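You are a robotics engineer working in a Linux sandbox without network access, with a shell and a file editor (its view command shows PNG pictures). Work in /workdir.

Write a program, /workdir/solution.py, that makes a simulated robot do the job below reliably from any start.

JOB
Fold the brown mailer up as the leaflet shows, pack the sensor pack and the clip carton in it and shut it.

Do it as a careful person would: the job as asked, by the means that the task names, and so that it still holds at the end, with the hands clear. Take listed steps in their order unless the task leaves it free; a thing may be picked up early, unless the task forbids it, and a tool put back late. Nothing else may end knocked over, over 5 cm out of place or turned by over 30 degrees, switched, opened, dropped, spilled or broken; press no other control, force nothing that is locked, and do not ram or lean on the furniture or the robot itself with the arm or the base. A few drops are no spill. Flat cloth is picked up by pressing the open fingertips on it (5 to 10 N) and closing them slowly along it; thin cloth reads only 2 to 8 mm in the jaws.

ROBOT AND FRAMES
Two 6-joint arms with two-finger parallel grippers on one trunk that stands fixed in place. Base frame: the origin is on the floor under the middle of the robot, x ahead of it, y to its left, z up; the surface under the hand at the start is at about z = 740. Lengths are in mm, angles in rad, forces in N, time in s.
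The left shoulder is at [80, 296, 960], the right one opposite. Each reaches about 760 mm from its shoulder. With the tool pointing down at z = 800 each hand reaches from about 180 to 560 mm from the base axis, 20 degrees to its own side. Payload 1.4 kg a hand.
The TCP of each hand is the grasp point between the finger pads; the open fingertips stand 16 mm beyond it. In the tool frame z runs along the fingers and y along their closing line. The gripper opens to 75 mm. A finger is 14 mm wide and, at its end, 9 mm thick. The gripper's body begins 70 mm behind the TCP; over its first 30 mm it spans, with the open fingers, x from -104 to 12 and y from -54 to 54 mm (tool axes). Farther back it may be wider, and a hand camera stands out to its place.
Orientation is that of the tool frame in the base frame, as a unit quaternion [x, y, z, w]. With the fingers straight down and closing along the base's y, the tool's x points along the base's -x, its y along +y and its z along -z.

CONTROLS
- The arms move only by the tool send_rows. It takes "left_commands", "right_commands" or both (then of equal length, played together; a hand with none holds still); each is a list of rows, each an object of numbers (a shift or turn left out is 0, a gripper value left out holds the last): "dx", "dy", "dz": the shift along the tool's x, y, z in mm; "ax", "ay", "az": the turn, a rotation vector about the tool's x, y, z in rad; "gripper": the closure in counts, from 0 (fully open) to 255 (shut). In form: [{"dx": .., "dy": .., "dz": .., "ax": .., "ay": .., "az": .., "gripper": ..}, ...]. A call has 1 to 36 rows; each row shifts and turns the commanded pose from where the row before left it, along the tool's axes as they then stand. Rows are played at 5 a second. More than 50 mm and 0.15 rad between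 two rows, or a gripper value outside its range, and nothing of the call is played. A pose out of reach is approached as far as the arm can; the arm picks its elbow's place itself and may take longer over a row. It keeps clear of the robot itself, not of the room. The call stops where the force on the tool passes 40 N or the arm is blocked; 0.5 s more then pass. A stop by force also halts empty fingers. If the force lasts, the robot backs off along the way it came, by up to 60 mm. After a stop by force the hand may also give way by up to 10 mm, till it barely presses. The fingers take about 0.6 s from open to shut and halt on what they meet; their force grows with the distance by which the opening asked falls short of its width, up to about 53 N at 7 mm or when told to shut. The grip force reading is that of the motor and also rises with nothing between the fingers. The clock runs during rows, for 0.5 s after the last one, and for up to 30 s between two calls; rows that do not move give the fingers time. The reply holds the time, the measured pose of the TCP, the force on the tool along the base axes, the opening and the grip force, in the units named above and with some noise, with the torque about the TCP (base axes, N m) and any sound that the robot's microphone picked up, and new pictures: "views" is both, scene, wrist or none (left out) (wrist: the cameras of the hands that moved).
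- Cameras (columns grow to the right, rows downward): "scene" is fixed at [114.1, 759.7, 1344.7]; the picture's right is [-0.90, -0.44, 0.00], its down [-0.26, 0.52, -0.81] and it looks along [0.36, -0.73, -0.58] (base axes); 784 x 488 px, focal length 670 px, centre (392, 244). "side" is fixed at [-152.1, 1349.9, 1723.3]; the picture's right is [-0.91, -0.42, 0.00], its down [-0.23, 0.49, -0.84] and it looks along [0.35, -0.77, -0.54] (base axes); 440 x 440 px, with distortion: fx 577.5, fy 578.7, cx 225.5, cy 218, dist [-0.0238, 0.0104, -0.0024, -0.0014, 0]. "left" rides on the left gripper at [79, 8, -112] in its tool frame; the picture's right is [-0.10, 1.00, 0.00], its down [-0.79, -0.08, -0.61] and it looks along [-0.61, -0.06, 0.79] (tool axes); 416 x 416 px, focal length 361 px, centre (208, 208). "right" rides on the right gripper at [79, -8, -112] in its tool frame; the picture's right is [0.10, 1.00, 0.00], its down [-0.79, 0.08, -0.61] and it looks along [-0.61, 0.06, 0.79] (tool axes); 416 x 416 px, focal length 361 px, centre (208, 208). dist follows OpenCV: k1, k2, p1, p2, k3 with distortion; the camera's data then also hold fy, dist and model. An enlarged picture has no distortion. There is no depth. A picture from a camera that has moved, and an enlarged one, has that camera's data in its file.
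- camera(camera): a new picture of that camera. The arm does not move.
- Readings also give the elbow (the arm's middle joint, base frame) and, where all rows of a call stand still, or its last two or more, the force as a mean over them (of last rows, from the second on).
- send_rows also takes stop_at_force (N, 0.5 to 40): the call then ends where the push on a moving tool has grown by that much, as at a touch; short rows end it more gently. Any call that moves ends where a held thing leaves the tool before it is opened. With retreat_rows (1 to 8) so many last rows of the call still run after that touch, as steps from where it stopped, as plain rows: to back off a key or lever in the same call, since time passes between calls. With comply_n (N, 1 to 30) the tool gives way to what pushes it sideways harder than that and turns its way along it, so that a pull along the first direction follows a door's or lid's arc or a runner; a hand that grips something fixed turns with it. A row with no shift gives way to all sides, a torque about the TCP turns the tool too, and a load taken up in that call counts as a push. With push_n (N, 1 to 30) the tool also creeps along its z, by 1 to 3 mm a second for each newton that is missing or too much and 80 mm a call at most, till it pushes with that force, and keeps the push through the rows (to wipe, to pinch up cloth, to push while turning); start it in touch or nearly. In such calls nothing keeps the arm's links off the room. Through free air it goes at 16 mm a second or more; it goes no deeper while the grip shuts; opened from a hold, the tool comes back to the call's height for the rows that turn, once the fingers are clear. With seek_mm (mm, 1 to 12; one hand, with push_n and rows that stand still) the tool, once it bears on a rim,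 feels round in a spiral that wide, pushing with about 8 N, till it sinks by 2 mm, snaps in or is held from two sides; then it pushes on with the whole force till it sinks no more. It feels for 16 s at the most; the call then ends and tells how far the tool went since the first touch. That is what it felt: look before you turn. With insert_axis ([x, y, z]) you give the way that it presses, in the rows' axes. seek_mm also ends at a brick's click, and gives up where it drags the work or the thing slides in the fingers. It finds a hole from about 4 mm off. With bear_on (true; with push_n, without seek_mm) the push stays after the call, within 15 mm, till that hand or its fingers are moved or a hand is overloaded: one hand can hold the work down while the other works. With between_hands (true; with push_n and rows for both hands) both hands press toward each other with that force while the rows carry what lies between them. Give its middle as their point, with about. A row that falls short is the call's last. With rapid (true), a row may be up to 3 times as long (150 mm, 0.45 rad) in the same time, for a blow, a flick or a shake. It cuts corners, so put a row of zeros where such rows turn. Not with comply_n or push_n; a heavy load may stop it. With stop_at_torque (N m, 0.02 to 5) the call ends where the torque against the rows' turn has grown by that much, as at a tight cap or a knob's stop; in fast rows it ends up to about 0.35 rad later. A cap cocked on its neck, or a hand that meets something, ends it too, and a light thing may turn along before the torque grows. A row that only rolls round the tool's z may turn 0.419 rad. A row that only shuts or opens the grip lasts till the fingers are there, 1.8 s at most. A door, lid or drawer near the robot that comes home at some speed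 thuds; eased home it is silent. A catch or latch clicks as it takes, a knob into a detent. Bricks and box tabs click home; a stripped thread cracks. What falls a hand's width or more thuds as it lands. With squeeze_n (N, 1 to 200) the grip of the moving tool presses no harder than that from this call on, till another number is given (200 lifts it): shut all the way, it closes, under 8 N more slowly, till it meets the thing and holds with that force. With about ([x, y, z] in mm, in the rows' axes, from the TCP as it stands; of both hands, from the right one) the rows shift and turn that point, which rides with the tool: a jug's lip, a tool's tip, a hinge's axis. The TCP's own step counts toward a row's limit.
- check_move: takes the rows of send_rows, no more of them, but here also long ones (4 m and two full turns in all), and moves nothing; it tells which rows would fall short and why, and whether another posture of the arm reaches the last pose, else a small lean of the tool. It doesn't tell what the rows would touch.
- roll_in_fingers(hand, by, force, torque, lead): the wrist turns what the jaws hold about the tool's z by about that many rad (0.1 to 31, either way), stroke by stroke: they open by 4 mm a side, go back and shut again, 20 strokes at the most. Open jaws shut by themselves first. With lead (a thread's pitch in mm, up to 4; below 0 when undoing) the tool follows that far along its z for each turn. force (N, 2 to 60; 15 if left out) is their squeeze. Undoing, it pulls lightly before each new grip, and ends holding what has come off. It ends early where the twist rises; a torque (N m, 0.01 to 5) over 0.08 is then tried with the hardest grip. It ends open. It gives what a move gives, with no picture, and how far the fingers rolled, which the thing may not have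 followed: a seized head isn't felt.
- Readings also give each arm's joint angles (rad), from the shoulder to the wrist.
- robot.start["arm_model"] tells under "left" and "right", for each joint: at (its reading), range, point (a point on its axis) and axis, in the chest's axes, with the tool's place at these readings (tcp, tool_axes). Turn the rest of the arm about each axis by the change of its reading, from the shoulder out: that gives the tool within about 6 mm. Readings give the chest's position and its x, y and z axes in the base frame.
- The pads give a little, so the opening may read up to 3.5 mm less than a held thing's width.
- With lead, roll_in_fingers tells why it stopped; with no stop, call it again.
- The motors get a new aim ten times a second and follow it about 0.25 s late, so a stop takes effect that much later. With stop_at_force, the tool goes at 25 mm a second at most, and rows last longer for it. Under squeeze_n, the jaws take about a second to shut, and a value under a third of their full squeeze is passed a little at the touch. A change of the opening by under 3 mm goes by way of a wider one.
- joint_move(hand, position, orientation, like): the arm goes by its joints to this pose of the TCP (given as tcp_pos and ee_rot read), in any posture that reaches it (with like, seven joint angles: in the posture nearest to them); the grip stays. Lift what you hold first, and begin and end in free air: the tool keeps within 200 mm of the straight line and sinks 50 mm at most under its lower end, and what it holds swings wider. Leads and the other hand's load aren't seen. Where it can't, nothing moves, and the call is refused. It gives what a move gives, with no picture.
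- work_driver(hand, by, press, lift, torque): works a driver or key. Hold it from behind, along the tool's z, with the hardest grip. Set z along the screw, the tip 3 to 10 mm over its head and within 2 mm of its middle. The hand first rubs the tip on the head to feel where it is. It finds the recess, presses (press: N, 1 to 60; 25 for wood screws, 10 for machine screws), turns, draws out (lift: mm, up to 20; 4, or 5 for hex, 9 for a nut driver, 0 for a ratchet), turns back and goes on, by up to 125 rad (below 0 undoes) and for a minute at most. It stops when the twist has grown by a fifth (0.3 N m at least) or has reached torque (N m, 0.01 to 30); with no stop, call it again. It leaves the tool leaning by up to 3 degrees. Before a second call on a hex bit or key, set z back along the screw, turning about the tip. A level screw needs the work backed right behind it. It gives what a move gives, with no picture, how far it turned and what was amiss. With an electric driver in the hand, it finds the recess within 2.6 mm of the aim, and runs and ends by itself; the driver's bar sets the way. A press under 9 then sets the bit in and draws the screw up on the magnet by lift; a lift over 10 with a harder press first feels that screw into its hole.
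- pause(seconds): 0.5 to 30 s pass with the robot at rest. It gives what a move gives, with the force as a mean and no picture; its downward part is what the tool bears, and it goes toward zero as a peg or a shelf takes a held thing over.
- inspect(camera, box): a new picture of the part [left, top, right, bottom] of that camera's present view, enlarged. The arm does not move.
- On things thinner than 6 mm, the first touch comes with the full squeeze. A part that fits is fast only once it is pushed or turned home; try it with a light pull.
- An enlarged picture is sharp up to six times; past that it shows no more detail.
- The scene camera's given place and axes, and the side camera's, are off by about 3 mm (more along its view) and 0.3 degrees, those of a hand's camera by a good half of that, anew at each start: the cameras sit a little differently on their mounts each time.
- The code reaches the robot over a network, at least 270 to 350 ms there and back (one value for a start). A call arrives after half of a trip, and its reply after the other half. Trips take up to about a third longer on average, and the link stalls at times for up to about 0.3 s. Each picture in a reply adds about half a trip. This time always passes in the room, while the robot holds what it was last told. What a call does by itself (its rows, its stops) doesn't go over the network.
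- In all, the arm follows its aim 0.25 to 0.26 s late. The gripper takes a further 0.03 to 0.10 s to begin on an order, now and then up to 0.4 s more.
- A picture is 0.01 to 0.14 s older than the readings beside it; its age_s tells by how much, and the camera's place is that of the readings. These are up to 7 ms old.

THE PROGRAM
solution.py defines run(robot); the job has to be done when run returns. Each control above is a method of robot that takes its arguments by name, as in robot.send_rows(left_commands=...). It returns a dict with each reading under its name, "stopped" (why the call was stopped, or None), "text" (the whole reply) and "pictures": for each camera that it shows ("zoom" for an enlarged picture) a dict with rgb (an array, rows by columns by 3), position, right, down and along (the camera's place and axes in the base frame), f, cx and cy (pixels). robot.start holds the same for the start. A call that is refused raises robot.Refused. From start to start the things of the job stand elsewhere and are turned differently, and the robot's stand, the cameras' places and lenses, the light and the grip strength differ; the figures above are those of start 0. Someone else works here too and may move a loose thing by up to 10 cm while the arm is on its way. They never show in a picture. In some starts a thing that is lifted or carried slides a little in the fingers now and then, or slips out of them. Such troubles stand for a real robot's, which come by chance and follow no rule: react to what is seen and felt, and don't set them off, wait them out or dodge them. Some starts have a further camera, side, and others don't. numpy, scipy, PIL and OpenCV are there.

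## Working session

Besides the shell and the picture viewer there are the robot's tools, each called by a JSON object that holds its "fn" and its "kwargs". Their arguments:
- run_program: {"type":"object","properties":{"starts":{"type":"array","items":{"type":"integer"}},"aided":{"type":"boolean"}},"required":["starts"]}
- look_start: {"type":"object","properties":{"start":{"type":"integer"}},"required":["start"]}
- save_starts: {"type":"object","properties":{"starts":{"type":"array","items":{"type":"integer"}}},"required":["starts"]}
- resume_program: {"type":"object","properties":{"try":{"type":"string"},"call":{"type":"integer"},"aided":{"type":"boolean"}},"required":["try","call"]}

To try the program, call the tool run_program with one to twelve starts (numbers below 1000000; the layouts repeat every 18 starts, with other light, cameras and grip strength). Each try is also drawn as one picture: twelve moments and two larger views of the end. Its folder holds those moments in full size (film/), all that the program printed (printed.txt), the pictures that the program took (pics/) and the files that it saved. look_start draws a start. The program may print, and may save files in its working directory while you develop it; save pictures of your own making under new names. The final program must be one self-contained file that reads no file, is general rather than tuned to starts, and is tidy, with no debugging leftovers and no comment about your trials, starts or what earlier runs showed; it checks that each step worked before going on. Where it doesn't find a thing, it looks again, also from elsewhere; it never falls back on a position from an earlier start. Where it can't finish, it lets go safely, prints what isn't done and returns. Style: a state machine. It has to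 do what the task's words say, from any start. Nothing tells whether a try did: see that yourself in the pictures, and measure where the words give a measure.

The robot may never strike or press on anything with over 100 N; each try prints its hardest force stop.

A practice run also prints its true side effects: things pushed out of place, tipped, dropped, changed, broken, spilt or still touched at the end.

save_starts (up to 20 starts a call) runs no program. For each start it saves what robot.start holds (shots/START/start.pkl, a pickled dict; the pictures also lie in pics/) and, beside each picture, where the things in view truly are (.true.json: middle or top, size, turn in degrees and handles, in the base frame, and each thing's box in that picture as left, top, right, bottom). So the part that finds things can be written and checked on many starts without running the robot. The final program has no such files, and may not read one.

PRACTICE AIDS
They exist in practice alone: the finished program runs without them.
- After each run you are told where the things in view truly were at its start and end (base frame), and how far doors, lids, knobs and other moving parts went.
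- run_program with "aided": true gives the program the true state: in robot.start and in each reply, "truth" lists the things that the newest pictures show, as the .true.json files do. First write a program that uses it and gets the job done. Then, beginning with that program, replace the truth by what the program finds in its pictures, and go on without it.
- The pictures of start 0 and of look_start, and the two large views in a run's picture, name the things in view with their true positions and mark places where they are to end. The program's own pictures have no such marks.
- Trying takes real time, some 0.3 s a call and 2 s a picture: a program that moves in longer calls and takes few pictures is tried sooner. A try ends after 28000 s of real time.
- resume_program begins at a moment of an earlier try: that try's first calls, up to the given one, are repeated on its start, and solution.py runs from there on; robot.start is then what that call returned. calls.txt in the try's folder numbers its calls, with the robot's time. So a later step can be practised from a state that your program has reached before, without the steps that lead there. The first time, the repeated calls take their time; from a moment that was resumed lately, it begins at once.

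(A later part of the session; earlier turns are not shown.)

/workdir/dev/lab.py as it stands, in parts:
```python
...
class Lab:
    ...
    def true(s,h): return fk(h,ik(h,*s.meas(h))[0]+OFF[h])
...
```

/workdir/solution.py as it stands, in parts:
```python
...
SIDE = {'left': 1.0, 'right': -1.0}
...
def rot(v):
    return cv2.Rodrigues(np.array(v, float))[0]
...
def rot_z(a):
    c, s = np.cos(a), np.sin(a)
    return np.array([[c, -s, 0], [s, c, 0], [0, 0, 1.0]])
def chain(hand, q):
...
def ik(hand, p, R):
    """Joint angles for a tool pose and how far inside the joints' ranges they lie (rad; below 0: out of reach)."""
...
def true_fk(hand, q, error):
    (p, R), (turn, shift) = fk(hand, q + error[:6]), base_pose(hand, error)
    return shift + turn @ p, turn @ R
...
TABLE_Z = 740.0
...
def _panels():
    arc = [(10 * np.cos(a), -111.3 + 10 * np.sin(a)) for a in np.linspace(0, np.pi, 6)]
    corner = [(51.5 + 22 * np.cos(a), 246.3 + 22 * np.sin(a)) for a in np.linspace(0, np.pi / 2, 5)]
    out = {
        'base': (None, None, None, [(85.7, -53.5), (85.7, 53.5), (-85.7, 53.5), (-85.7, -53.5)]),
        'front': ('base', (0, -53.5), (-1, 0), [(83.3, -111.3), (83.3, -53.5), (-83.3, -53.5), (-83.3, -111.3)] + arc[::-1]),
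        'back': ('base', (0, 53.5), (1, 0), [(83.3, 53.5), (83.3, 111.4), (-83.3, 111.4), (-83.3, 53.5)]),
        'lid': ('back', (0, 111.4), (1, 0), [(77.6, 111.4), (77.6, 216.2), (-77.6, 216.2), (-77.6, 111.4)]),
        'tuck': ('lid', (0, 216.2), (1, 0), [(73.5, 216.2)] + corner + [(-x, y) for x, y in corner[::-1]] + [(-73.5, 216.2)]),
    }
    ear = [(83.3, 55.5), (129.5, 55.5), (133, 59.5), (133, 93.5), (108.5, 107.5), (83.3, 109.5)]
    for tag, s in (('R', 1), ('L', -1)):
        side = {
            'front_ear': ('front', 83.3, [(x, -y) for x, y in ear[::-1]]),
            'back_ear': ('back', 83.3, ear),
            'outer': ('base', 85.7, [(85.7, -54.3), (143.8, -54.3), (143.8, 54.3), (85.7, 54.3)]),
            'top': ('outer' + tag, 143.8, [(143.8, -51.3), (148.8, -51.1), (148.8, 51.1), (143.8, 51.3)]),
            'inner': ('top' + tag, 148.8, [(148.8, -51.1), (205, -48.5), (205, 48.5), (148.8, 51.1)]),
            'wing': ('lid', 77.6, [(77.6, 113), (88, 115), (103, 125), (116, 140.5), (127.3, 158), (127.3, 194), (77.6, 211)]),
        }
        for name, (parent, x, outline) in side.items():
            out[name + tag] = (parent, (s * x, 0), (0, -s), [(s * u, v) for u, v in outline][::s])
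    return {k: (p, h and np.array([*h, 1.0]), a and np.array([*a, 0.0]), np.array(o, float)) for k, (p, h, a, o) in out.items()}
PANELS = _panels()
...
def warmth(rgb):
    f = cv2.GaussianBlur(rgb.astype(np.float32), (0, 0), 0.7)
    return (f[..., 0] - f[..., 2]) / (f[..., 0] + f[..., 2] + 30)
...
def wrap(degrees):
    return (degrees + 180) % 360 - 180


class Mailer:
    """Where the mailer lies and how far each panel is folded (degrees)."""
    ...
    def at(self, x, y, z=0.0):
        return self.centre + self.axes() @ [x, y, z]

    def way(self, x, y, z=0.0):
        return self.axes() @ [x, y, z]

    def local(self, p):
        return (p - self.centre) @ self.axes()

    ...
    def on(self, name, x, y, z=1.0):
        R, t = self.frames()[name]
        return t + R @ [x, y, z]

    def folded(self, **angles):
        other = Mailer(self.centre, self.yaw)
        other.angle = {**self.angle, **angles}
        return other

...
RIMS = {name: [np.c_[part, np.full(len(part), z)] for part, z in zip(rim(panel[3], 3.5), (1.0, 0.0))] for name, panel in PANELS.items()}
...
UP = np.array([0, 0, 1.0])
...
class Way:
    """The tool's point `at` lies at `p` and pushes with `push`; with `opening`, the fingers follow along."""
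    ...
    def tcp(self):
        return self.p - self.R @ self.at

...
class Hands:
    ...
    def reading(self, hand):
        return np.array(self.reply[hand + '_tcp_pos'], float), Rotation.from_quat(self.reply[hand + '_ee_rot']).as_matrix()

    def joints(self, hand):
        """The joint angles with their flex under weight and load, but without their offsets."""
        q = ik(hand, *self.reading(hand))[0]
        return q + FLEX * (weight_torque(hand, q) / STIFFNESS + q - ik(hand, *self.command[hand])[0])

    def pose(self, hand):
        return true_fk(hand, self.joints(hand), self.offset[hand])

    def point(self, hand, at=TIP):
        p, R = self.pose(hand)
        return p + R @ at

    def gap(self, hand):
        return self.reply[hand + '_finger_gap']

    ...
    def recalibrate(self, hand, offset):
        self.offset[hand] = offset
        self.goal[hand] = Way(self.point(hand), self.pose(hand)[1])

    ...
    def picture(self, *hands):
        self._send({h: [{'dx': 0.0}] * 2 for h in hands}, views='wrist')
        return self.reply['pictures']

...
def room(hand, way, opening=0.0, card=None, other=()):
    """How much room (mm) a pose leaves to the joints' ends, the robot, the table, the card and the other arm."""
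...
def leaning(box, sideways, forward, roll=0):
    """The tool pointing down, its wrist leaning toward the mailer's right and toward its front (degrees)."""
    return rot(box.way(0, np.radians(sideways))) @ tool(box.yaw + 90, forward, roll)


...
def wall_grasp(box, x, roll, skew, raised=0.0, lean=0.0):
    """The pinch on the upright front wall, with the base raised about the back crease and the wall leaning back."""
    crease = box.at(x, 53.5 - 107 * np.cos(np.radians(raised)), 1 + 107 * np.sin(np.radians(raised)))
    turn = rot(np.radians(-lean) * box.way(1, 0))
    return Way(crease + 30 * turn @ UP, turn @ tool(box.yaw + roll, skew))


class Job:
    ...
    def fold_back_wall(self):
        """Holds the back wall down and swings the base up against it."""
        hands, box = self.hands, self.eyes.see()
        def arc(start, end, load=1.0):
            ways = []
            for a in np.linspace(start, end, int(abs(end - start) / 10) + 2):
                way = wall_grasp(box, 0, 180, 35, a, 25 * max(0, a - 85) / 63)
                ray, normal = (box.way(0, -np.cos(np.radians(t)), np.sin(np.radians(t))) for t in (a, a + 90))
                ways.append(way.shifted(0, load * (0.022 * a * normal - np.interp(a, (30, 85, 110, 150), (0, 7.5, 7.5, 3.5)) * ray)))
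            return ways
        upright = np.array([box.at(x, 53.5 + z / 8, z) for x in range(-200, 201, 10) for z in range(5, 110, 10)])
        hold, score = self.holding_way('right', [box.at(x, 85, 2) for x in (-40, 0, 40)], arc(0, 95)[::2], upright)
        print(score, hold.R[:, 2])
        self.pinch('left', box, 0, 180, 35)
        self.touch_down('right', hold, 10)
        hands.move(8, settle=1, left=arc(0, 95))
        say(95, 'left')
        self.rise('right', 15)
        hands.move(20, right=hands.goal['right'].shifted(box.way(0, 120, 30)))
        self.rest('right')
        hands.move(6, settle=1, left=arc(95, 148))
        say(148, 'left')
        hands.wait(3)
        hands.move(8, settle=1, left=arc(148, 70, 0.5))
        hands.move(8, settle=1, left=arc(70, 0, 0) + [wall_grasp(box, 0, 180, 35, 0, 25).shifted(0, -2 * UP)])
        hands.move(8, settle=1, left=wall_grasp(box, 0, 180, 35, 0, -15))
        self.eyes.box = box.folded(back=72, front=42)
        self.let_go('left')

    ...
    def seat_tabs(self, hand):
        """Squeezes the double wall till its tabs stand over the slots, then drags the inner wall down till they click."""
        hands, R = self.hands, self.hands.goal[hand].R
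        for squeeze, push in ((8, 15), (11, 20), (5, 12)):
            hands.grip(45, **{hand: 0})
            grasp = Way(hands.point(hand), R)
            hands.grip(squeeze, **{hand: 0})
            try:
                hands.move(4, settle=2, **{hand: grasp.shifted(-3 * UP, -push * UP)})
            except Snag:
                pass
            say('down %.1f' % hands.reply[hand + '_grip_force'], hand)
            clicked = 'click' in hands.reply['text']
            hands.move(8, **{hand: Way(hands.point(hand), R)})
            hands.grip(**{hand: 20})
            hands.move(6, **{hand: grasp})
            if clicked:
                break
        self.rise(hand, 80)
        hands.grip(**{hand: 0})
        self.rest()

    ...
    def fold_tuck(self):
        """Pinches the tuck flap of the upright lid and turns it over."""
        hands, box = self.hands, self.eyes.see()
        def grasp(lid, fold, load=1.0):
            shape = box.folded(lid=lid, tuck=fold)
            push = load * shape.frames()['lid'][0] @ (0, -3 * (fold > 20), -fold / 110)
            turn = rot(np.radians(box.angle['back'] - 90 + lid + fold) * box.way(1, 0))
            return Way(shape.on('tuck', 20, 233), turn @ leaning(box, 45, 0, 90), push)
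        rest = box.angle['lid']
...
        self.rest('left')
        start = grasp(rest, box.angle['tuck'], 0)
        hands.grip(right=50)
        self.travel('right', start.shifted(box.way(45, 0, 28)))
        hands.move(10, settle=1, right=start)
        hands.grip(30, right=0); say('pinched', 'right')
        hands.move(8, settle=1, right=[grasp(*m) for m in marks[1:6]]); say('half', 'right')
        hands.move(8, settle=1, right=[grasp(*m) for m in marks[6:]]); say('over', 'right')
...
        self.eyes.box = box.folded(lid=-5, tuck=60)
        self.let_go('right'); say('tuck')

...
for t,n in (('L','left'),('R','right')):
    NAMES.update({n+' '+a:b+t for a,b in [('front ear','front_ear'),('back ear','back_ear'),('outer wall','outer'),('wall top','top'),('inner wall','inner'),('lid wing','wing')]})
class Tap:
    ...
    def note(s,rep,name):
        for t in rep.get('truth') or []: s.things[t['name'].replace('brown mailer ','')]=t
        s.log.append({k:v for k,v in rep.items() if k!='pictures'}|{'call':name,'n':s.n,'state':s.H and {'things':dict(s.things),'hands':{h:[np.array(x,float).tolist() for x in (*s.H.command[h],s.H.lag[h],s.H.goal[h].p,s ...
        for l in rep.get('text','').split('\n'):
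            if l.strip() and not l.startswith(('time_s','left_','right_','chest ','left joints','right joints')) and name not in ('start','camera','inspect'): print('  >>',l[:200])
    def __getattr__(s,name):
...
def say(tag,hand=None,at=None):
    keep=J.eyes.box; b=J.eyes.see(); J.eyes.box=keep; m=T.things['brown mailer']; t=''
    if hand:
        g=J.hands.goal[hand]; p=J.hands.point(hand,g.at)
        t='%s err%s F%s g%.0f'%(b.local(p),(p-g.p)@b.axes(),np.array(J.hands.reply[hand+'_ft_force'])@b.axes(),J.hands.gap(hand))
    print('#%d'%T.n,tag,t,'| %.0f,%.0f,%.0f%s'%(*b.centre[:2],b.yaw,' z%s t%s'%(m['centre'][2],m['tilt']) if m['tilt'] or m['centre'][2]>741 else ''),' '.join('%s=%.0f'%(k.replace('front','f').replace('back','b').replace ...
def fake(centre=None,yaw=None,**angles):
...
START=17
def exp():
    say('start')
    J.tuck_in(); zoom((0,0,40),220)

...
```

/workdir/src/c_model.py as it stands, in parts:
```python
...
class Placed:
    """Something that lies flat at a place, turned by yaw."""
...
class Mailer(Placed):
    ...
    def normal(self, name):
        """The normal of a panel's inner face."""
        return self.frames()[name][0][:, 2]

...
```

```bash
cd /workdir && cat > src/d_eyes.py <<'E'
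# ---------------------------------------------------------------- seeing

NUDGE_SIGMA = np.r_[[1.0] * 3, [np.radians(0.2)] * 3]
ARM_SIGMA = np.r_[np.radians([0.6, 1.2, 0.8, 3, 2, 3]), 15, 6, 4, np.radians([0.5, 1.0, 0.01])]
MOUNT_SIGMA = np.r_[[2.0] * 3, [np.radians(0.2)] * 3]
STAND_SIGMA = np.r_[[4.0] * 3, [np.radians(0.35)] * 3]


def sample(image, uv):
    """The image's values at these places; not a number outside it."""
    grid = (uv - 0.5).astype(np.float32).reshape((-1,) + uv.shape[-2:])
    return cv2.remap(image, grid[..., 0], grid[..., 1], cv2.INTER_LINEAR, borderValue=[np.nan] * 4).reshape(uv.shape[:-1] + image.shape[2:])


def screws(P, g, points, axes):
    """How fast each of P moves along its g when it turns about each of these axes."""
    return np.einsum('nk,njk->nj', g, np.cross(axes, P[:, None] - points))


class View:
    """A picture, and where its camera stood."""

    def __init__(self, name, picture, hands):
        self.name, self.rgb = name, np.asarray(picture['rgb'])
        self.f, self.centre = np.array([picture['f'], picture.get('fy', picture['f'])]), np.array([picture['cx'], picture['cy']])
        if picture.get('dist') is not None:
            K = np.array([[self.f[0], 0, self.centre[0]], [0, self.f[1], self.centre[1]], [0, 0, 1]])
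            self.rgb = cv2.undistort(self.rgb, K, np.array(picture['dist'], float))
        red, _, blue = cv2.split(cv2.GaussianBlur(self.rgb.astype(np.float32), (0, 0), 0.7))
        self.warmth = (red - blue) / (red + blue + 30)
        axes = Rotation.from_matrix(np.array([picture[k] for k in ('right', 'down', 'along')], float).T).as_matrix()
        self.given = self.pose = np.array(picture['position'], float), axes
        self.nudge = np.zeros(6)
        if name in SIDE:
            p, R = hands.reading(name)
            self.q, self.given = hands.joints(name), (R.T @ (self.given[0] - p), R.T @ axes)
            self.opening = hands.gap(name)

    def place(self, offsets, mounts):
        (c, R), by = self.given, mounts[self.name] + self.nudge
        c, R = c + R @ by[:3], R @ rot(by[3:])
        if self.name in SIDE:
            p, T = true_fk(self.name, self.q, offsets[self.name])
            c, R = p + T @ c, T @ R
        self.pose = c, R

    def project(self, P):
        d = (P - self.pose[0]) @ self.pose[1]
        return self.centre + self.f * d[..., :2] / np.maximum(d[..., 2:], 1.0)

    def slope(self, P, n):
        """How far the picture of P moves along n, for each mm that P moves."""
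        d = (P - self.pose[0]) @ self.pose[1]
        g = n * self.f / d[:, 2:]
        return np.c_[g, -(g * d[:, :2]).sum(1) / d[:, 2]] @ self.pose[1].T

    def outline(self, box):
        """Points of the card's outline, their places in the picture, and the outline's normals there."""
        frames, mask = box.frames(), np.zeros(self.warmth.shape, np.uint8)
        for name, (R, t) in frames.items():
            corners = self.project(t + np.insert(PANELS[name][3], 2, 1, 1) @ R.T)
            cv2.fillPoly(mask, [np.round(16 * (corners - 0.5)).astype(np.int32)], 1, shift=4)
        P = np.vstack([t + RIMS[name][0] @ R.T for name, (R, t) in frames.items()])
        N = np.vstack([RIMS[name][1] @ R.T for name, (R, t) in frames.items()])
        uv, mask = self.project(P), mask.astype(np.float32)
        n = (self.project(P + np.cross(UP, N)) - uv)[:, ::-1] * [1, -1]
        n *= np.sign(((self.project(P + N) - uv) * n).sum(1, keepdims=True)) / (np.linalg.norm(n, axis=1, keepdims=True) + 1e-9)
        free = (sample(mask, uv + 3 * n) == 0) & (sample(mask, uv + 7 * n) == 0) & ((P - self.pose[0]) @ self.pose[1][:, 2] > 40)
        return P[free], uv[free], n[free]

    def card_edges(self, uv, normal, reach):
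        """Along each normal, the nearest step from card to something cooler: its distance, and whether there is one."""
        t = np.arange(-reach - 3, reach + 3.01, 0.5)
        profile = sample(self.warmth, uv[:, None] + t[None, :, None] * normal[:, None])
        t, step = t[6:-6], profile[:, 4:-8] - profile[:, 8:-4]
        step = np.where((profile[:, :-12] > 0.12) & (profile[:, 12:] < -0.02) & np.isfinite(step), step, 0) * (1 - 0.3 * (t / reach) ** 2)
        peak = step.max(1, keepdims=True)
        weight = np.where(np.abs(t - t[step.argmax(1), None]) <= 1.5, np.maximum(step - peak / 2, 0), 0)
        return (weight * t).sum(1) / (weight.sum(1) + 1e-9), peak[:, 0] > 0.08


class Eyes:
    """Takes pictures and finds the mailer and the items in them."""

    def __init__(self, robot, hands):
        self.robot, self.hands = robot, hands
        self.mounts = {name: np.zeros(6) for name in ('left', 'right', 'scene', 'side')}
        self.fixed = [name for name in ('scene', 'side') if name in robot.start['pictures']]

    def fixed_views(self):
        return [self.placed(name, self.robot.camera(camera=name)['pictures'][name]) for name in self.fixed]

    def hand_views(self, hand):
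        return [self.placed(hand, self.hands.picture(hand)[hand])]

    def placed(self, name, picture):
        view = View(name, picture, self.hands)
        view.place(self.hands.offset, self.mounts)
        return view

    def search_blank(self, views, cell=6.0):
        """The flat blank, where its shape best fits the card seen on the table."""
        X, Y = np.meshgrid(np.arange(60, 800, cell), np.arange(-600, 600, cell), indexing='ij')
        warm = np.array([sample(v.warmth, v.project(np.stack([X, Y, 0 * X + TABLE_Z], -1))) for v in views])
        seen = np.clip((warm > 0.12).sum(0) - (warm < -0.04).sum(0), -1, 1).astype(np.float32)
        found = []
        for yaw in range(0, 360, 4):
            shape = np.zeros((111, 111), np.uint8)
            for *_, outline in PANELS.values():
                cv2.fillPoly(shape, [np.round(outline @ rot_z(np.radians(yaw))[:2, :2].T / cell + 55).astype(np.int32)[:, ::-1].copy()], 1)
            kernel = 2.0 * shape - cv2.dilate(shape, np.ones((13, 13), np.uint8))
            score = cv2.filter2D(seen, -1, kernel.astype(np.float32), borderType=cv2.BORDER_CONSTANT) / np.abs(kernel).sum()
            i = np.unravel_index(score.argmax(), score.shape)
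            found.append((score[i], X[i], Y[i], yaw))
        _, x, y, yaw = max(found)
        return Mailer((x, y), yaw)

    def calibrate(self, views, box, reaches):
        """Moves the blank, the arms' offsets and the cameras till the outline fits the views; tells how much of it does."""
        offsets = dict(self.hands.offset)
        for reach in reaches:
            blocks = {'box': (np.zeros(3), np.array([100, 100, 1.0]))}
            blocks.update({i: (v.nudge, NUDGE_SIGMA * (1 if v.name in SIDE else 0.2)) for i, v in enumerate(views)})
            blocks.update({h + ' arm': (offsets[h], ARM_SIGMA) for h in SIDE})
            blocks.update({name: (m, MOUNT_SIGMA if name in SIDE else STAND_SIGMA) for name, m in self.mounts.items()})
            ends = np.cumsum([len(value) for value, _ in blocks.values()])
            span = {key: slice(end - len(blocks[key][0]), end) for key, end in zip(blocks, ends)}
            rows, misses, tried = [], [], 0
            for i, view in enumerate(views):
                P, uv, n = view.outline(box)
                if not len(P):
                    continue
                miss, hit = view.card_edges(uv, n, reach)
                tried += len(P)
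                P, g = P[hit], view.slope(P[hit], n[hit])
                A = np.zeros((len(P), ends[-1]))
                A[:, span['box']] = np.c_[g[:, :2], screws(P, g, box.centre[None], UP[None])]
                A[:, span[i]] = A[:, span[view.name]] = -np.c_[g @ view.pose[1], screws(P, g, view.pose[0][None], view.pose[1].T)]
                if view.name in SIDE:
                    pts, axes, _ = chain(view.name, view.q + offsets[view.name][:6])
                    pts += offsets[view.name][6:9]
                    A[:, span[view.name + ' arm']] = -np.c_[screws(P, g, pts[:6], axes), g, screws(P, g, pts[:1], np.eye(3))]
                rows.append(A)
                misses.append(miss[hit])
            if sum(map(len, misses)) < 30:
                return 0.0
            A, miss = np.vstack(rows), np.concatenate(misses)
            value, sigma = (np.concatenate(part) for part in zip(*blocks.values()))
            x, scale = np.zeros(len(value)), max(0.6, reach / 6)
            for softness in (4, 2, 1, 1):
                w = 1 / (1 + ((A @ x - miss) / (scale * softness)) ** 2) / (1.5 * scale) ** 2
                x = np.linalg.solve((A.T * w) @ A + np.diag(sigma ** -2), (A.T * w) @ miss - value / sigma ** 2)
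            box.centre, box.yaw = box.centre + np.r_[x[:2], 0], wrap(box.yaw + np.degrees(x[2]))
            offsets = {h: offsets[h] + x[span[h + ' arm']] for h in SIDE}
            self.mounts = {name: m + x[span[name]] for name, m in self.mounts.items()}
            for i, view in enumerate(views):
                view.nudge = view.nudge + x[span[i]]
                view.place(offsets, self.mounts)
        for hand in SIDE:
            self.hands.recalibrate(hand, offsets[hand])
        return (np.abs(A @ x - miss) < 1).sum() / tried


E
cat > src/dbg.py <<'E'


# ================= practice harness (not part of the final program)
import pickle, time, traceback, zlib, base64
np.set_printoptions(precision=1, suppress=True, linewidth=200)
NAMES={'front wall':'front','back wall':'back','lid':'lid','tuck flap':'tuck'}
for t,n in (('L','left'),('R','right')):
    NAMES.update({n+' '+a:b+t for a,b in [('front ear','front_ear'),('back ear','back_ear'),('outer wall','outer'),('wall top','top'),('inner wall','inner'),('lid wing','wing')]})
class Tap:
    def __init__(s,robot):
        s.r=robot; s.start=dict(robot.start); s.n=STATE.get('n',0); s.things=dict(STATE.get('things',{})); s.log=[]; s.Refused=robot.Refused; s.note(robot.start,'start'); s.dry=hasattr(type(robot),'dry')
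    def note(s,rep,name):
        for t in rep.get('truth') or []: s.things[t['name'].replace('brown mailer ','')]=t
        s.log.append({k:v for k,v in rep.items() if k not in('pictures','truth','arm_model')}|{'call':name,'n':s.n,'things':{k:(t.get('now'),t.get('centre'),t.get('yaw'),t.get('tilt')) for k,t in s.things.items()}})
        for l in rep.get('text','').split('\n'):
            if l.strip() and not l.startswith(('time_s','left_','right_','chest ','left joints','right joints')) and name not in ('start','camera','inspect') and 'pics/' not in l and 'picture' not in l: print('  >>#%d'%s.n,l[:160])
    def __getattr__(s,name):
        def call(**k):
            try: rep=getattr(s.r,name)(**k)
            finally: s.n+=1
            s.note(rep,name); return rep
        return call
def true_box():
    m=T.things.get('brown mailer')
    if not m: return None
    b=Mailer(m['centre'],float(m['yaw']))
    for n,t in T.things.items():
        if n in NAMES: b.angle[NAMES[n]]=t['now']
    return b
def true_item(name):
    t=T.things.get(name)
    return t and Placed(t['centre'],t['yaw'],t['centre'][2]-8.5)
def short(k): return k.replace('front','f').replace('back','b').replace('_ear','e').replace('outer','o').replace('inner','i').replace('top','t').replace('wing','w')
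def show(b):
    return '%.0f,%.0f,%.0f '%(*b.centre[:2],b.yaw)+' '.join('%s=%.0f'%(short(k),v) for k,v in b.angle.items() if abs(v)>1.5 and not (k[-1] in 'LR' and k[0]!='w' and abs(v-90)<2.6 and b.angle['inner'+k[-1]]>80))
def say(tag,hand=None,when=True):
    if not when: return
    b=true_box() or J.box; m=T.things.get('brown mailer'); t=''
    if hand:
        g=J.hands.goal[hand]; p=J.hands.point(hand,g.at)
        t='%s err%s F%s g%.0f'%(b.local(p),(p-g.p)@b.axes(),np.array(J.hands.reply[hand+'_ft_force'])@b.axes(),J.hands.gap(hand))
    print('  #%d'%T.n,tag,t,('| '+show(b)+(' z%s t%s'%(m['centre'][2],m['tilt']) if m and (m['tilt'] or m['centre'][2]>741) else '')) if hand else '')
def plain(v): return dict(name=v.name,rgb=v.rgb,f=v.f,centre=v.centre,pose=v.pose,opening=getattr(v,'opening',None),q=getattr(v,'q',None),given=v.given)
def pbox(b): return b and (b.centre.tolist(),float(b.yaw),{k:float(v) for k,v in getattr(b,'angle',{}).items()})
LOOKS=[]; MARKS={}
def mark(state):
    H=J.hands
    MARKS[T.n]=dict(n=T.n,state=state,things=dict(T.things),box=pbox(J.box),items={k:pbox(v) for k,v in J.items.items()},tabs=dict(J.tabs),visits=dict(J.visits),stage=J.stage,depth=float(J.depth),
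        fixed=J.eyes.fixed,mounts={k:v.tolist() for k,v in J.eyes.mounts.items()},offset={k:v.tolist() for k,v in H.offset.items()},opening=dict(H.opening),clicks=H.clicks,
        hands={h:[np.array(x,float).tolist() for x in (*H.command[h],H.lag[h],H.goal[h].p,H.goal[h].R,H.goal[h].push,H.goal[h].at)] for h in SIDE},extra={k:getattr(J,k) for k in EXTRA if hasattr(J,k)})
    b=true_box() or J.box
    print('@%d %s t=%.0f | %s'%(T.n,state.upper(),H.reply.get('time_s',0),show(b) if b else ''))
    if state==OPT.get('stop') or len(MARKS)>OPT.get('steps',99): raise Stop()
EXTRA=('done',)
class Stop(Exception): pass
class TestEyes(Eyes):
    def calibrate(s,views,box,reaches):
        if T.dry:
            b=true_box(); box.centre,box.yaw=b.centre,b.yaw; return 1
        q=super().calibrate(views,box,reaches); b=true_box()
        if b: print('  cal %.2f err %s %.1f'%(q,(box.centre-b.centre)[:2],wrap(box.yaw-b.yaw)))
        return q
    def search_blank(s,views): return true_box() if T.dry else super().search_blank(views)
    def fit_mailer(s,views,box,panels,*a,**k):
        if T.dry: return box
        b=true_box()
        LOOKS.append(dict(kind='box',n=T.n,views=[plain(v) for v in views],prior=pbox(box),panels=panels,truth=pbox(b),items={k:pbox(v) for k,v in J.items.items()},state=MARKS[max(MARKS)]['state'] if MARKS else ''))
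        if b and OPT.get('truth'): return b
        t0=time.process_time(); f=super().fit_mailer(views,box,panels,*a,**k); LOOKS[-1]['fit']=pbox(f)
        if b: print('  fit err %s %.1f %s (%.0fs)'%(b.local(f.centre)[:2],wrap(f.yaw-b.yaw),' '.join('%s%+.0f'%(short(k),f.angle[k]-v) for k,v in b.angle.items() if abs(f.angle[k]-v)>2.5),time.process_time()-t0))
        else: print('  fit',show(f))
        return f
    def spot_item(s,name,views,box,items,near=None):
        t=true_item(name)
        if T.dry: return near or J.laid.get(name) or t
        LOOKS.append(dict(kind='item',n=T.n,name=name,views=[plain(v) for v in views],box=pbox(box),items={k:pbox(v) for k,v in items.items()},near=pbox(near),truth={k:pbox(true_item(k)) for k in ITEM_SIZE},truebox=pbox(true_box())))
        if OPT.get('truth') and T.things:
            seen=t and any(((u>25)&(u<np.array(v.rgb.shape[1::-1])-25)).all() for v in views for u in [v.project(t.at(0,0,17))])
            return t if seen else None
        f=super().spot_item(name,views,box,items,near); LOOKS[-1]['fit']=pbox(f)
        if t: print('  %s %s'%(name,f and 'err %s %.0f'%(f.centre-t.centre,wrap(f.yaw-t.yaw,180))))
        else: print('  %s %s'%(name,f and '%s %.0f'%(f.centre,f.yaw)))
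        return f
class TestJob(Job):
    laid={}
    def move_item(s,name,goal):
        keep=s.find
        if T.dry:
            calls=[]
            def find(n):
                calls.append(1)
                if len(calls)>1: s.laid[name]=goal
                return keep(n)
            s.find=find
        try: super().move_item(name,goal)
        finally: s.find=keep
def run(robot):
    global J,T
    T=Tap(robot)
    if STATE: T.start['pictures']=dict.fromkeys(STATE['fixed'])
    J=TestJob(T); H=J.hands; J.eyes=TestEyes(T,H)
    if STATE:
        S=STATE; J.box=S['box'] and Mailer(*S['box']); J.items={k:Placed(v[0],v[1],v[0][2]) for k,v in S['items'].items()}
        J.tabs,J.visits,J.stage,J.depth=S['tabs'],Counter(S['visits']),S['stage'],S['depth']; J.visits[S['state']]-=1
        J.eyes.mounts={k:np.array(v) for k,v in S['mounts'].items()}; H.offset={k:np.array(v) for k,v in S['offset'].items()}; H.opening,H.clicks=S['opening'],S['clicks']
        for k,v in S['extra'].items(): setattr(J,k,v)
        for h,v in S['hands'].items():
            v=[np.array(x) for x in v]; H.command[h]=tuple(v[:2]); H.lag[h]=v[2]; H.goal[h]=Way(*v[3:])
    try: exp() if 'exp' in globals() else J.run()
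    except Stop: pass
    except Exception: print(traceback.format_exc()[-900:])
    finally:
        b=true_box() or J.box
        print('END #%d t=%.0f cpu=%.0f | %s'%(T.n,H.reply.get('time_s',0),time.process_time(),show(b) if b else ''))
        if not T.dry:
            for n,v in (('log',T.log),('looks',LOOKS),('marks',MARKS)): pickle.dump(v,open(n+'.pkl','wb'))
E
cat > bb.py <<'E'
"""bb.py [k=v ...] [from=RUN@CALL] [exp=FILE] [dry=S1,S2]: builds the practice version of solution.py"""
import sys,glob,pickle,subprocess,os
os.chdir('/workdir')
opt=dict(a.split('=',1) for a in sys.argv[1:]); state={}
if 'from' in opt:
    r,c=opt['from'].split('@'); d=glob.glob('runs/%03d_*'%int(r))[0]; state=pickle.load(open(d+'/marks.pkl','rb'))[int(c)]
    print(d,state['state'])
o={k:(int(v) if v.lstrip('-').isdigit() else v) for k,v in opt.items() if k not in('from','exp','dry')}
src=''.join(open(f).read() for f in sorted(glob.glob('src/[a-z]_*.py')))+open('src/dbg.py').read()
if 'exp' in opt: src+=open(opt['exp']).read()
src+='\nOPT=%r\nSTATE=%r\n'%(o,state)
compile(src,'solution.py','exec'); open('solution.py','w').write(src)
if 'dry' in opt:
    for s in opt['dry'].split(','): subprocess.run(['python3','dry2.py',s]+([d,c] if state else []))
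E
cat > dry2.py <<'E'
"""dry2.py START [RUNDIR CALL]: plays solution.py on a mock (the fit returns the prior); reports reach and arm gap."""
import sys,pickle,json,glob,io,contextlib,os
import numpy as np
from scipy.spatial.transform import Rotation
G={'__name__':'dataclasses'}; exec(compile(open('solution.py').read(),'solution.py','exec'),G)
s=int(sys.argv[1]); st=pickle.load(open(f'shots/{s%18}/start.pkl','rb')); th={}
for f in glob.glob(f'shots/{s%18}/pics/*.true.json'):
    for t in json.load(open(f))['things']: th[t['name']]=t
st['truth']=list(th.values())
if len(sys.argv)>2:
    for e in pickle.load(open(sys.argv[2]+'/log.pkl','rb')):
        if e.get('n',0)>int(sys.argv[3]): break
        if 'left_tcp_pos' in e: st.update(e)
    st['truth']=[]
st['text']=''; st['stopped']=None
class M:
    start=st; cur=dict(st); dry=1; n=0; Refused=KeyError
    def send_rows(s,**k):
        s.cur=dict(s.cur); s.cur['pictures']=st['pictures']; tr={}; s.n+=1; s.cur['truth']=[]; s.cur['text']=''
        for h in ('left','right'):
            p=np.array(s.cur[h+'_tcp_pos']); R=Rotation.from_quat(s.cur[h+'_ee_rot']).as_matrix(); worst=(9,); tr[h]=[(p,R)]
            for r in k.get(h+'_commands',[]):
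                p=p+R@[r.get(a,0) for a in('dx','dy','dz')]; R=R@G['rot']([r.get(a,0) for a in('ax','ay','az')])
                if 'gripper' in r:
                    g=75*(1-r['gripper']/255)
                    if k.get('squeeze_n')==15: g=48
                    if k.get('squeeze_n')==8: s.cur['text']='click click'
                    s.cur[h+'_finger_gap']=g
                tr[h].append((p,R)); q,m=G['ik'](h,p,R)
                if m<worst[0]: worst=(round(m,2),p.round(),np.degrees(q).round())
                C,r=G['arm_balls'](h,p,R); b=(np.hypot(np.maximum(C[:,0]-160,0),np.maximum(C[:,2]-860,0))-r).min()
                if b<5: worst=(-1,'body',round(b),p.round())
            if worst[0]<.02: print('!!path',s.n,h,*worst)
            s.cur[h+'_tcp_pos']=p; s.cur[h+'_ee_rot']=Rotation.from_matrix(R).as_quat()
        g=min(G['ball_gap'](*[G['arm_balls'](h,*tr[h][min(i,len(tr[h])-1)]) for h in tr]) for i in range(max(map(len,tr.values()))))
        if g<10: print('!!gap',s.n,round(g),s.cur['left_tcp_pos'].round(),s.cur['right_tcp_pos'].round())
        return s.cur
    def inspect(s,camera,box=None): s.n+=1; return {'pictures':{**st['pictures'],'zoom':st['pictures']['scene']}}
    def camera(s,camera): return s.inspect(camera)
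    def pause(s,**k): s.n+=1; return s.cur
b=io.StringIO()
with contextlib.redirect_stdout(b): G['run'](M())
open('v/dry%d.txt'%s,'w').write(b.getvalue())
out=[]; last=''
for l in b.getvalue().split('\n'):
    if l[:1]=='@': last=l.split(' t=')[0]
    elif l.strip() and (l[:3] not in('  #','  >') or 'tight' in l or 'holder' in l):
        out+=[last]*bool(last)+[l]; last=''
print('== dry',s); print('\n'.join(out)[:int(os.environ.get('N',1500))])
E
mkdir -p v; time python3 bb.py truth=1 dry=17; grep '^@' v/dry17.txt | cut -c1-40 | tr '\n' ';'
```

```text
== dry 17
@100 PRY FRONT WALL
  #100 holder -27  
@549 FOLD TUCK
!!path 554 right -0.31 [474. -32. 863.] [  34.   58.  135. -106.   79.  -96.]
!!path 555 right -0.21 [468. -32. 874.] [  35.   51.  139. -100.   80.  -93.]
@620 PRESS LID
END #637 t=0 cpu=50 | 387,68,-149 
@0 SURVEY t=0 | 387,68,-149 ;@64 PARK SENSOR PACK t=0 | 387,68,-149 ;@82 PARK CLIP CARTON t=0 | 387,68,-149 ;@100 PRY FRONT WALL t=0 | 387,68,-149 ;@126 RAISE FRONT WALL t=0 | 387,68,-149 ;@149 CARRY TO FOLD t=0 | 387,68,-149 ;@169 FOLD BACK WALL t=0 | 387,68,-149 ;@201 LEAN LID BACK t=0 | 387,68,-149 ;@229 FOLD FRONT WALL t=0 | 387,68,-149 ;@255 CARRY TO PACK t=0 | 387,68,-149 ;@275 CARRY TO PACK t=0 | 387,68,-149 ;@295 FOLD EARS R t=0 | 387,68,-149 ;@324 FOLD EARS L t=0 | 387,68,-149 ;@353 PRY SIDE R t=0 | 387,68,-149 ;@379 ROLL SIDE R t=0 | 387,68,-149 ;@411 PRY SIDE L t=0 | 387,68,-149 ;@437 ROLL SIDE L t=0 | 387,68,-149 ;@469 PACK SENSOR PACK t=0 | 387,68,-149 ;@498 PACK CLIP CARTON t=0 | 387,68,-149 ;@528 FOLD WINGS t=0 | 387,68,-149 ;@549 FOLD TUCK t=0 | 387,68,-149 ;@569 LOWER LID t=0 | 387,68,-149 ;@599 TUCK IN t=0 | 387,68,-149 ;@620 PRESS LID t=0 | 387,68,-149 ;
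real	0m50.624s
user	0m50.123s
sys	0m0.550s
```

```bash
cd /workdir && grep -n "def fold_tuck" -A26 dev/skills.py; grep -n -i "fold_tuck\|#3[3-5][0-9]" runs/055_start17/printed.txt | head; grep -v '^  >>' v/dry17.txt | sed -n 1,40p | cut -c1-130
```

```text
506:    def fold_tuck(self):
507-        """Pinches the tuck flap of the upright lid and turns it over."""
508-        hands, box = self.hands, self.eyes.see()
509-        def grasp(lid, fold, load=1.0):
510-            shape = box.folded(lid=lid, tuck=fold)
511-            push = load * shape.frames()['lid'][0] @ (0, -3 * (fold > 20), -fold / 110)
512-            turn = rot(np.radians(box.angle['back'] - 90 + lid + fold) * box.way(1, 0))
513-            return Way(shape.on('tuck', 20, 233), turn @ leaning(box, 45, 0, 90), push)
514-        rest = box.angle['lid']
515-        marks = [(np.interp(a, (0, 80), (rest, -18)), a) for a in np.linspace(0, 124, 10)]
516-        self.rest('left')
517-        start = grasp(rest, box.angle['tuck'], 0)
518-        hands.grip(right=50)
519-        self.travel('right', start.shifted(box.way(45, 0, 28)))
520-        hands.move(10, settle=1, right=start)
521-        hands.grip(30, right=0); say('pinched', 'right')
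522-        hands.move(8, settle=1, right=[grasp(*m) for m in marks[1:6]]); say('half', 'right')
523-        hands.move(8, settle=1, right=[grasp(*m) for m in marks[6:]]); say('over', 'right')
524-        hands.move(8, settle=1, right=[grasp(*m, 0) for m in ((-10, 90), (0, 66))]); say('back', 'right')
525-        self.eyes.box = box.folded(lid=-5, tuck=60)
526-        self.let_go('right'); say('tuck')
527-
528-    def press_lid(self):
529-        """One hand after the other leaves its corner, and the first presses the lid down till its crease gives."""
530-        hands, box = self.hands, self.eyes.box
531-        def lid(angle, force):
532-            return on_face(box.folded(lid=angle), 'lid', -28, 182, leaning(box, -45, -8), force)
24:#330 shut [ -2.5 -29.5  58.3] err[-2.5 -0.3  0.4] F[ 1.  -0.4  5.4] g0 | 422,-6,-77 f=86 b=84 lid=96 tuck=-7 wR=89 wL=89
25:#333 end  | 422,-6,-77 f=86 b=84 lid=70 tuck=7 wR=88 wL=88
@0 SURVEY t=0 | 387,68,-149 
  #56 quality 1.00  
@64 PARK SENSOR PACK t=0 | 387,68,-149 
  #68 pick left 0 25  
  #73 held [ -96.  -176.8   -1. ] err[ 3.7 -1.1 -3.5] F[-0.4 -0.3  0. ] g48 | 387,68,-149 
@82 PARK CLIP CARTON t=0 | 387,68,-149 
  #86 pick right 0 24  
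  #91 held [202.9 132.2  -0.5] err[ 3.9  1.  -3. ] F[-0.2  0.8  0.1] g48 | 387,68,-149 
@100 PRY FRONT WALL t=0 | 387,68,-149 
  #100 plan left -35 [-18, 90, 0] 31 52  
  #100 holder -27  
  #100 plan right 55 [-18, 90, 0] 30 -27  
  #100 plan left -35 [35, 90, 0] 33 40  
  #107 edge -9.8 [-47.  -63.5 -10.1] err[-12.   47.8  -7.1] F[-0.4 -0.3  0. ] g75 | 387,68,-149 
  #109 pried [-39.5 -65.7  36.6] err[-4.5 23.4 -5.9] F[-0.4 -0.3  0. ] g75 | 387,68,-149 
@126 RAISE FRONT WALL t=0 | 387,68,-149 
  #126 plan left -35 [35, 90, 0] 33 40  
  #132 118 [-38.8 -24.9  41.2] err[-3.8  9.8  2.6] F[-0.4 -0.3  0. ] g0 | 387,68,-149 
@149 CARRY TO FOLD t=0 | 387,68,-149 
  #149 carry left [-40, 180, 0] 11.9  
  #154 pinched [-39.6 -53.1  29.5] err[ 0.4  0.4 -1.5] F[-0.4 -0.3  0. ] g0 | 387,68,-149 
@169 FOLD BACK WALL t=0 | 387,68,-149 
  #174 pinched [-66.2 -99.9  29.7] err[ 0.2  0.8 -1.3] F[-0.4 -0.3  0. ] g0 | 387,68,-149 
  #178 95 [ 14.5 -13.8 108.8] err[ 19.8 -14.6 -28.7] F[-0.4 -0.3  0. ] g0 | 387,68,-149 
  #183 148 [46.6 65.1 63.4] err[  4.6 -14.5 -21.5] F[-0.4 -0.3  0. ] g0 | 387,68,-149 
@201 LEAN LID BACK t=0 | 387,68,-149 
  #208 tuck [ 14.3  38.  168.5] err[-2.6  0.2 -0.5] F[-0.2  0.8  0.1] g0 | 387,68,-149 
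  #210 down [  5.2 -23.8  99.2] err[ 27.2   3.1 -37.7] F[-0.2  0.8  0.1] g0 | 387,68,-149 
@229 FOLD FRONT WALL t=0 | 387,68,-149 
  #240 front [-78.2 -71.6  -9.9] err[  1.5 -16.7 -30.8] F[-0.4 -0.3  0. ] g0 | 387,68,-149 
@255 CARRY TO PACK t=0 | 387,68,-149 
  #255 carry left [-40, 180, 0] 10.5  
  #260 pinched [-100.1  -79.7   29.5] err[ 0.6  0.4 -1.5] F[-0.4 -0.3  0. ] g0 | 387,68,-149 
@275 CARRY TO PACK t=0 | 387,68,-149 
  #275 carry left [-40, 0, 0] 11.9  
  #280 pinched [16.8 -3.  29.4] err[-0.6 -0.2 -1.6] F[-0.4 -0.3  0. ] g0 | 387,68,-149 
@295 FOLD EARS R t=0 | 387,68,-149 
  #302 ear [-10.5 146.5  18.3] err[-9.4  2.4  2.3] F[-0.2  0.8  0.1] g0 | 387,68,-149 
  #307 ear [80.1 93.7 15.7] err[ 8.9 -6.9 -0.3] F[-0.2  0.8  0.1] g0 | 387,68,-149 
@324 FOLD EARS L t=0 | 387,68,-149 
```

```bash
cd /workdir && cat > off2.py <<'E'
import glob,pickle,json,numpy as np
exec(compile(''.join(open(f).read() for f in sorted(glob.glob('/workdir/src/[a-z]_*.py'))),'src','exec'))
np.set_printoptions(precision=1,suppress=True,linewidth=200)
def say(*a,**k): pass
def bare(box=None):
    J=Job.__new__(Job); J.box=box; J.items={}; J.depth=585.; return J
FORMED={k:90. for k in PANELS if k[-1] in 'LR' and k[0]!='w'}|{'front':86,'back':85}
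E
grep -n "def fold_tuck" -A22 runs/055_start17/solution.py; grep -n "pinched\|half\|over\|back \|tuck " runs/055_start17/printed.txt | cut -c1-170
cat > /tmp/a.py <<'E'
exec(open('/workdir/off2.py').read())
box=Mailer((402,0),-90).folded(**FORMED,lid=-5,wingR=58,wingL=58); J=bare(box)
for hand,s in (('right',1),):
  for side in (45,60,70):
   for fw in (0,-20,-40):
    for roll in (90,-90):
      out=[]
      for lid,fold in ((-5,0),(-12,45),(-18,85),(-18,105),(-18,124),(-10,110),(0,110)):
        shape=box.folded(lid=lid,tuck=fold)
        turn = rot(np.radians(box.angle['back'] - 90 + lid + fold) * box.way(1, 0))
        w=Way(shape.on('tuck', 20*s, 233), turn @ leaning(box, side*s, 0, roll))
        out.append(J.room(hand,w))
      if fw==0: print(hand,side,roll,np.array(out), np.degrees(ik(hand,w.tcp(),w.R)[0]))
E
python3 /tmp/a.py
```

```text
1066:    def fold_tuck(self):
1067-        """Pinches the tuck flap of the upright lid and turns it over."""
1068-        hands, box = self.hands, self.eyes.see()
1069-        def grasp(lid, fold, load=1.0):
1070-            shape = box.folded(lid=lid, tuck=fold)
1071-            push = load * shape.frames()['lid'][0] @ (0, -1.5 * (fold > 20), -fold / 110)
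1072-            turn = rot(np.radians(box.angle['back'] - 90 + lid + fold) * box.way(1, 0))
1073-            return Way(shape.on('tuck', 20, 233), turn @ leaning(box, 45, 0, 90), push)
1074-        rest = box.angle['lid']
1075-        marks = [(np.interp(a, (0, 80), (rest, -30)), a) for a in np.linspace(0, 116, 10)]
1076-        self.rest('left')
1077-        start = grasp(rest, box.angle['tuck'], 0)
1078-        hands.grip(right=50)
1079-        self.travel('right', start.shifted(box.way(45, 0, 28)))
1080-        hands.move(10, settle=1, right=start)
1081-        hands.grip(30, right=0); say('pinched', 'right')
1082-        hands.move(8, settle=1, right=[grasp(*m) for m in marks[1:6]]); say('half', 'right')
1083-        hands.move(8, settle=1, right=[grasp(*m) for m in marks[6:]]); say('over', 'right')
1084-        hands.move(8, settle=1, right=[grasp(*m, 0) for m in ((-15, 85), (0, 62))]); say('back', 'right')
1085-        self.eyes.box = box.folded(lid=-5, tuck=60)
1086-        self.let_go('right'); say('tuck')
1087-
1088-    def press_lid(self):
4:#288 pinched [ 17.8  76.1 171.2] err[-1.2 -2.6 -7.3] F[ 2.  -6.7  0.4] g1 | 405,0,-90 f=86 b=85 lid=-6 wR=59 wL=59
5:#289 half [ 18.3  94.5 162.9] err[-0.7 -2.2 -0.3] F[-0.3  1.6  2. ] g1 | 409,0,-90 z751.0 t10 f=86 b=85 lid=-5 tuck=55 wR=59 wL=59
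6:#290 over [ 18.6  98.1 153.8] err[-2.1  0.4  6.7] F[0.3 1.5 3.8] g1 | 408,0,-89 z753.0 t13 f=86 b=85 lid=-5 tuck=106 wR=59 wL=59
7:#291 back [ 18.9  49.9 167.4] err[-0.1 -0.6 -4.8] F[-0.3 -0.3 -1. ] g1 | 407,0,-90 f=86 b=85 lid=3 tuck=59 wR=59 wL=59
8:#295 tuck  | 407,0,-90 f=86 b=85 lid=3 tuck=55 wR=59 wL=59
20:#321 over [ -0.7 -40.7  92.5] err[-0.1 -5.8  0.3] F[ 1.7 -7.7  3. ] g0 | 404,1,-89 z742.0 t1 f=86 b=85 lid=71 tuck=86 wR=88 wL=88
right 45 90 [  72.9  158.2  134.5   25.5 -194.3 -168.4 -234.2] [  37.3   59.2  138.9 -118.8   81.5  -99.1]
right 45 -90 [  26.9   38.9   77.9   40.3 -165.7 -142.9 -206.4] [  21.9   55.2  135.6 -112.4   66.3   84. ]
right 60 90 [  88.9  140.6  132.4   21.7 -177.4 -157.2 -215.3] [  28.2   56.4  139.2 -114.4   57.7  -98.3]
right 60 -90 [   7.7   33.8   78.4   59.6 -125.1 -107.6 -161.5] [  16.3   53.1  128.6 -102.1   45.9   84.2]
right 70 90 [  91.5  120.5  104.4   26.3 -155.9 -140.  -191. ] [  22.9   54.3  137.1 -108.9   42.5  -98.6]
right 70 -90 [-132.    15.8   72.1   75.6    7.    20.  -126.1] [ 14.1  52.7 122.2 -94.   33.8  83.5]
```

```bash
cd /workdir && cat > /tmp/a.py <<'E'
exec(open('/workdir/off2.py').read())
for cx,cy in ((402,0),(402,40),(402,-40),(440,0)):
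  box=Mailer((cx,cy),-90).folded(**FORMED,lid=-5,wingR=58,wingL=58); J=bare(box); J.depth=700
  for side in (45,60,70,80,90):
    for roll in (90,-90):
      out=[]
      for lid,fold in ((-5,0),(-8,45),(-8,70),(-8,85),(-8,95),(-8,105),(-8,120)):
        shape=box.folded(lid=lid,tuck=fold)
        turn = rot(np.radians(box.angle['back'] - 90 + lid + fold) * box.way(1, 0))
        w=Way(shape.on('tuck', 30, 233), turn @ leaning(box, side, 0, roll))
        out.append(J.room('right',w))
      if out[4]>0: print(cx,cy,side,roll,np.array(out), np.degrees(ik('right',w.tcp(),w.R)[0]))
E
python3 /tmp/a.py
```

```text
402 0 45 90 [  78.   235.9  147.6   90.5   16.3 -156.7 -238.9] [  34.    61.7  135.9 -119.8   78.   -99.6]
402 0 45 -90 [  34.5   46.3   72.3   93.5   30.7 -131.4 -208.6] [  19.3   57.5  132.  -112.9   63.6   83.8]
402 0 60 90 [ 128.   185.8  144.    78.3   12.  -147.7 -217.8] [  25.2   58.7  135.9 -115.    54.6  -98.8]
402 0 60 -90 [  18.5   43.4   73.2   94.7   49.8    1.3 -163.1] [  14.2   55.4  124.9 -102.5   43.7   84.1]
402 0 70 90 [  88.9  133.9  145.8   70.7   16.6 -132.4 -192.2] [  20.2   56.5  133.6 -109.1   39.8  -99.1]
402 0 70 -90 [-117.6   28.1   66.1   91.1   65.3   26.6 -127. ] [ 12.2  54.9 118.4 -94.2  31.8  83.3]
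402 0 80 90 [  55.4   85.6   99.3   62.    23.7 -111.3 -155.5] [  16.3   54.3  129.8 -100.7   26.  -100.8]
402 0 80 -90 [-214.7 -113.7   44.8   79.9   79.8   54.3   17.4] [ 11.2  54.9 110.9 -84.   20.9  80.9]
402 0 90 90 [41.6 46.3 49.  33.6 23.9 15.7  7. ] [  13.5   51.7  124.7  -86.4   13.5 -107. ]
402 0 90 -90 [-327.  -231.  -121.9   39.4   39.3   39.2   39.4] [ 11.   54.8 102.8 -67.6  11.   73. ]
402 40 45 90 [  54.7  241.   149.1   93.1   33.9 -134.6 -213.9] [  39.8   61.5  130.6 -114.1   83.6 -100.8]
402 40 45 -90 [   4.9   25.6   59.7   86.5   40.6 -117.9 -191.4] [  25.5   57.7  128.5 -109.    69.7   82.3]
402 40 60 90 [ 135.6  205.4  144.7   85.6   24.8 -130.3 -195.8] [  31.5   58.6  131.7 -110.    60.7 -100.1]
402 40 60 -90 [-122.8   19.3   59.5   87.1   55.8   11.6 -147.4] [ 20.   55.7 122.  -98.9  49.4  82.4]
402 40 70 90 [ 100.1  155.   145.9   74.9   26.2 -118.1 -172.4] [  26.5   56.5  130.  -104.6   45.9 -100.4]
402 40 70 -90 [-170.7    1.2   51.3   83.1   69.7   35.7 -111.4] [ 17.7  55.3 115.8 -90.6  37.2  81.6]
402 40 80 90 [  72.5  108.2  117.1   64.2   30.8    0.4 -137.9] [  22.3   54.6  126.6  -96.7   32.  -102.1]
402 40 80 -90 [-269.4 -140.2   30.5   72.2   83.5   62.8   32.7] [ 16.3  55.5 108.3 -80.5  26.1  79.2]
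402 40 90 90 [63.5 70.  57.5 41.9 32.6 24.7 16.4] [  19.2   52.5  121.8  -84.3   19.2 -107. ]
402 40 90 -90 [-327.  -231.  -121.9   43.5   60.2   60.2   60.4] [ 15.8  56.   99.8 -65.8  15.8  73. ]
402 -40 45 90 [  76.8  216.3  146.7   88.3    1.3 -177.  -262.5] [  27.4   62.4  140.2 -125.2   71.5  -98.2]
402 -40 45 -90 [  65.9   70.4   87.4   97.    24.7 -141.6 -223.6] [  12.5   57.7  134.4 -116.3   57.1   85.7]
402 -40 60 90 [ 122.6  165.7  144.6   76.1    3.1 -162.4 -238.1] [  18.3   59.3  139.  -119.7   47.8  -97.1]
402 -40 60 -90 [  63.8   73.6   91.1  104.5   48.2 -106.  -177.7] [   8.    55.5  126.5 -105.8   37.7   86.2]
402 -40 70 90 [  80.8  112.7  128.9   72.9   11.7 -143.8 -211.2] [  13.4   56.9  136.  -113.5   33.1  -97.1]
402 -40 70 -90 [  46.7   65.2   87.   102.5   65.9   20.2 -143. ] [  6.4  55.  119.8 -97.8  26.2  85.8]
402 -40 80 90 [  41.2   63.    72.8   68.2   22.  -120.2 -174. ] [   9.8   54.6  131.6 -105.    19.6  -98.5]
402 -40 80 -90 [-120.9   31.2   57.6   59.5   60.2   47.9 -100.6] [  5.8  55.1 112.3 -88.1  15.7  83.7]
402 -40 90 90 [18.9 21.5 23.  23.6 18.3  9.9  0.9] [   7.4   51.2  126.6  -87.8    7.4 -107. ]
402 -40 90 -90 [-327.  -231.  -121.9   17.7   17.6   17.6   17.6] [  6.   54.  104.6 -68.7   6.   73. ]
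440 0 45 90 [-109.3  227.6  170.8  116.    40.2 -128.4 -207.8] [  30.4   61.7  128.6 -112.7   74.5  -98.8]
440 0 45 -90 [  41.3   52.2   76.4   95.9   57.9 -101.5 -176.5] [  17.3   58.8  123.2 -105.5   61.7   84.3]
440 0 60 90 [  78.   179.2  171.7  101.6   38.8 -117.9 -186. ] [  22.6   59.3  127.8 -107.7   52.   -98.2]
440 0 60 -90 [  26.5   49.    76.6   96.5   78.1   30.7 -132.7] [ 12.8  57.9 115.  -95.5  42.4  84.5]
440 0 70 90 [  86.8  128.1  147.9   96.4   44.5 -102.7 -161.1] [  18.2   57.7  124.9 -102.    37.7  -98.6]
440 0 70 -90 [-107.2   33.9   69.4   92.9   94.6   56.1    2.6] [ 11.1  58.3 107.9 -87.4  30.8  83.7]
440 0 80 90 [  52.2   80.5   93.    89.5   52.2   18.1 -125.4] [  14.7   56.4  120.4  -93.8   24.4 -100.3]
440 0 80 -90 [-201.9 -107.7   48.    78.6   79.5   79.7   46.7] [ 10.3  59.2  99.5 -77.3  20.   81.3]
440 0 90 90 [37.6 41.6 43.8 44.7 45.  45.  37.6] [  12.2   54.6  114.7  -79.4   12.2 -107. ]
440 0 90 -90 [-327.  -231.  -121.9   35.7   35.6   35.6   35.7] [ 10.2  60.   90.4 -60.4  10.2  73. ]
```

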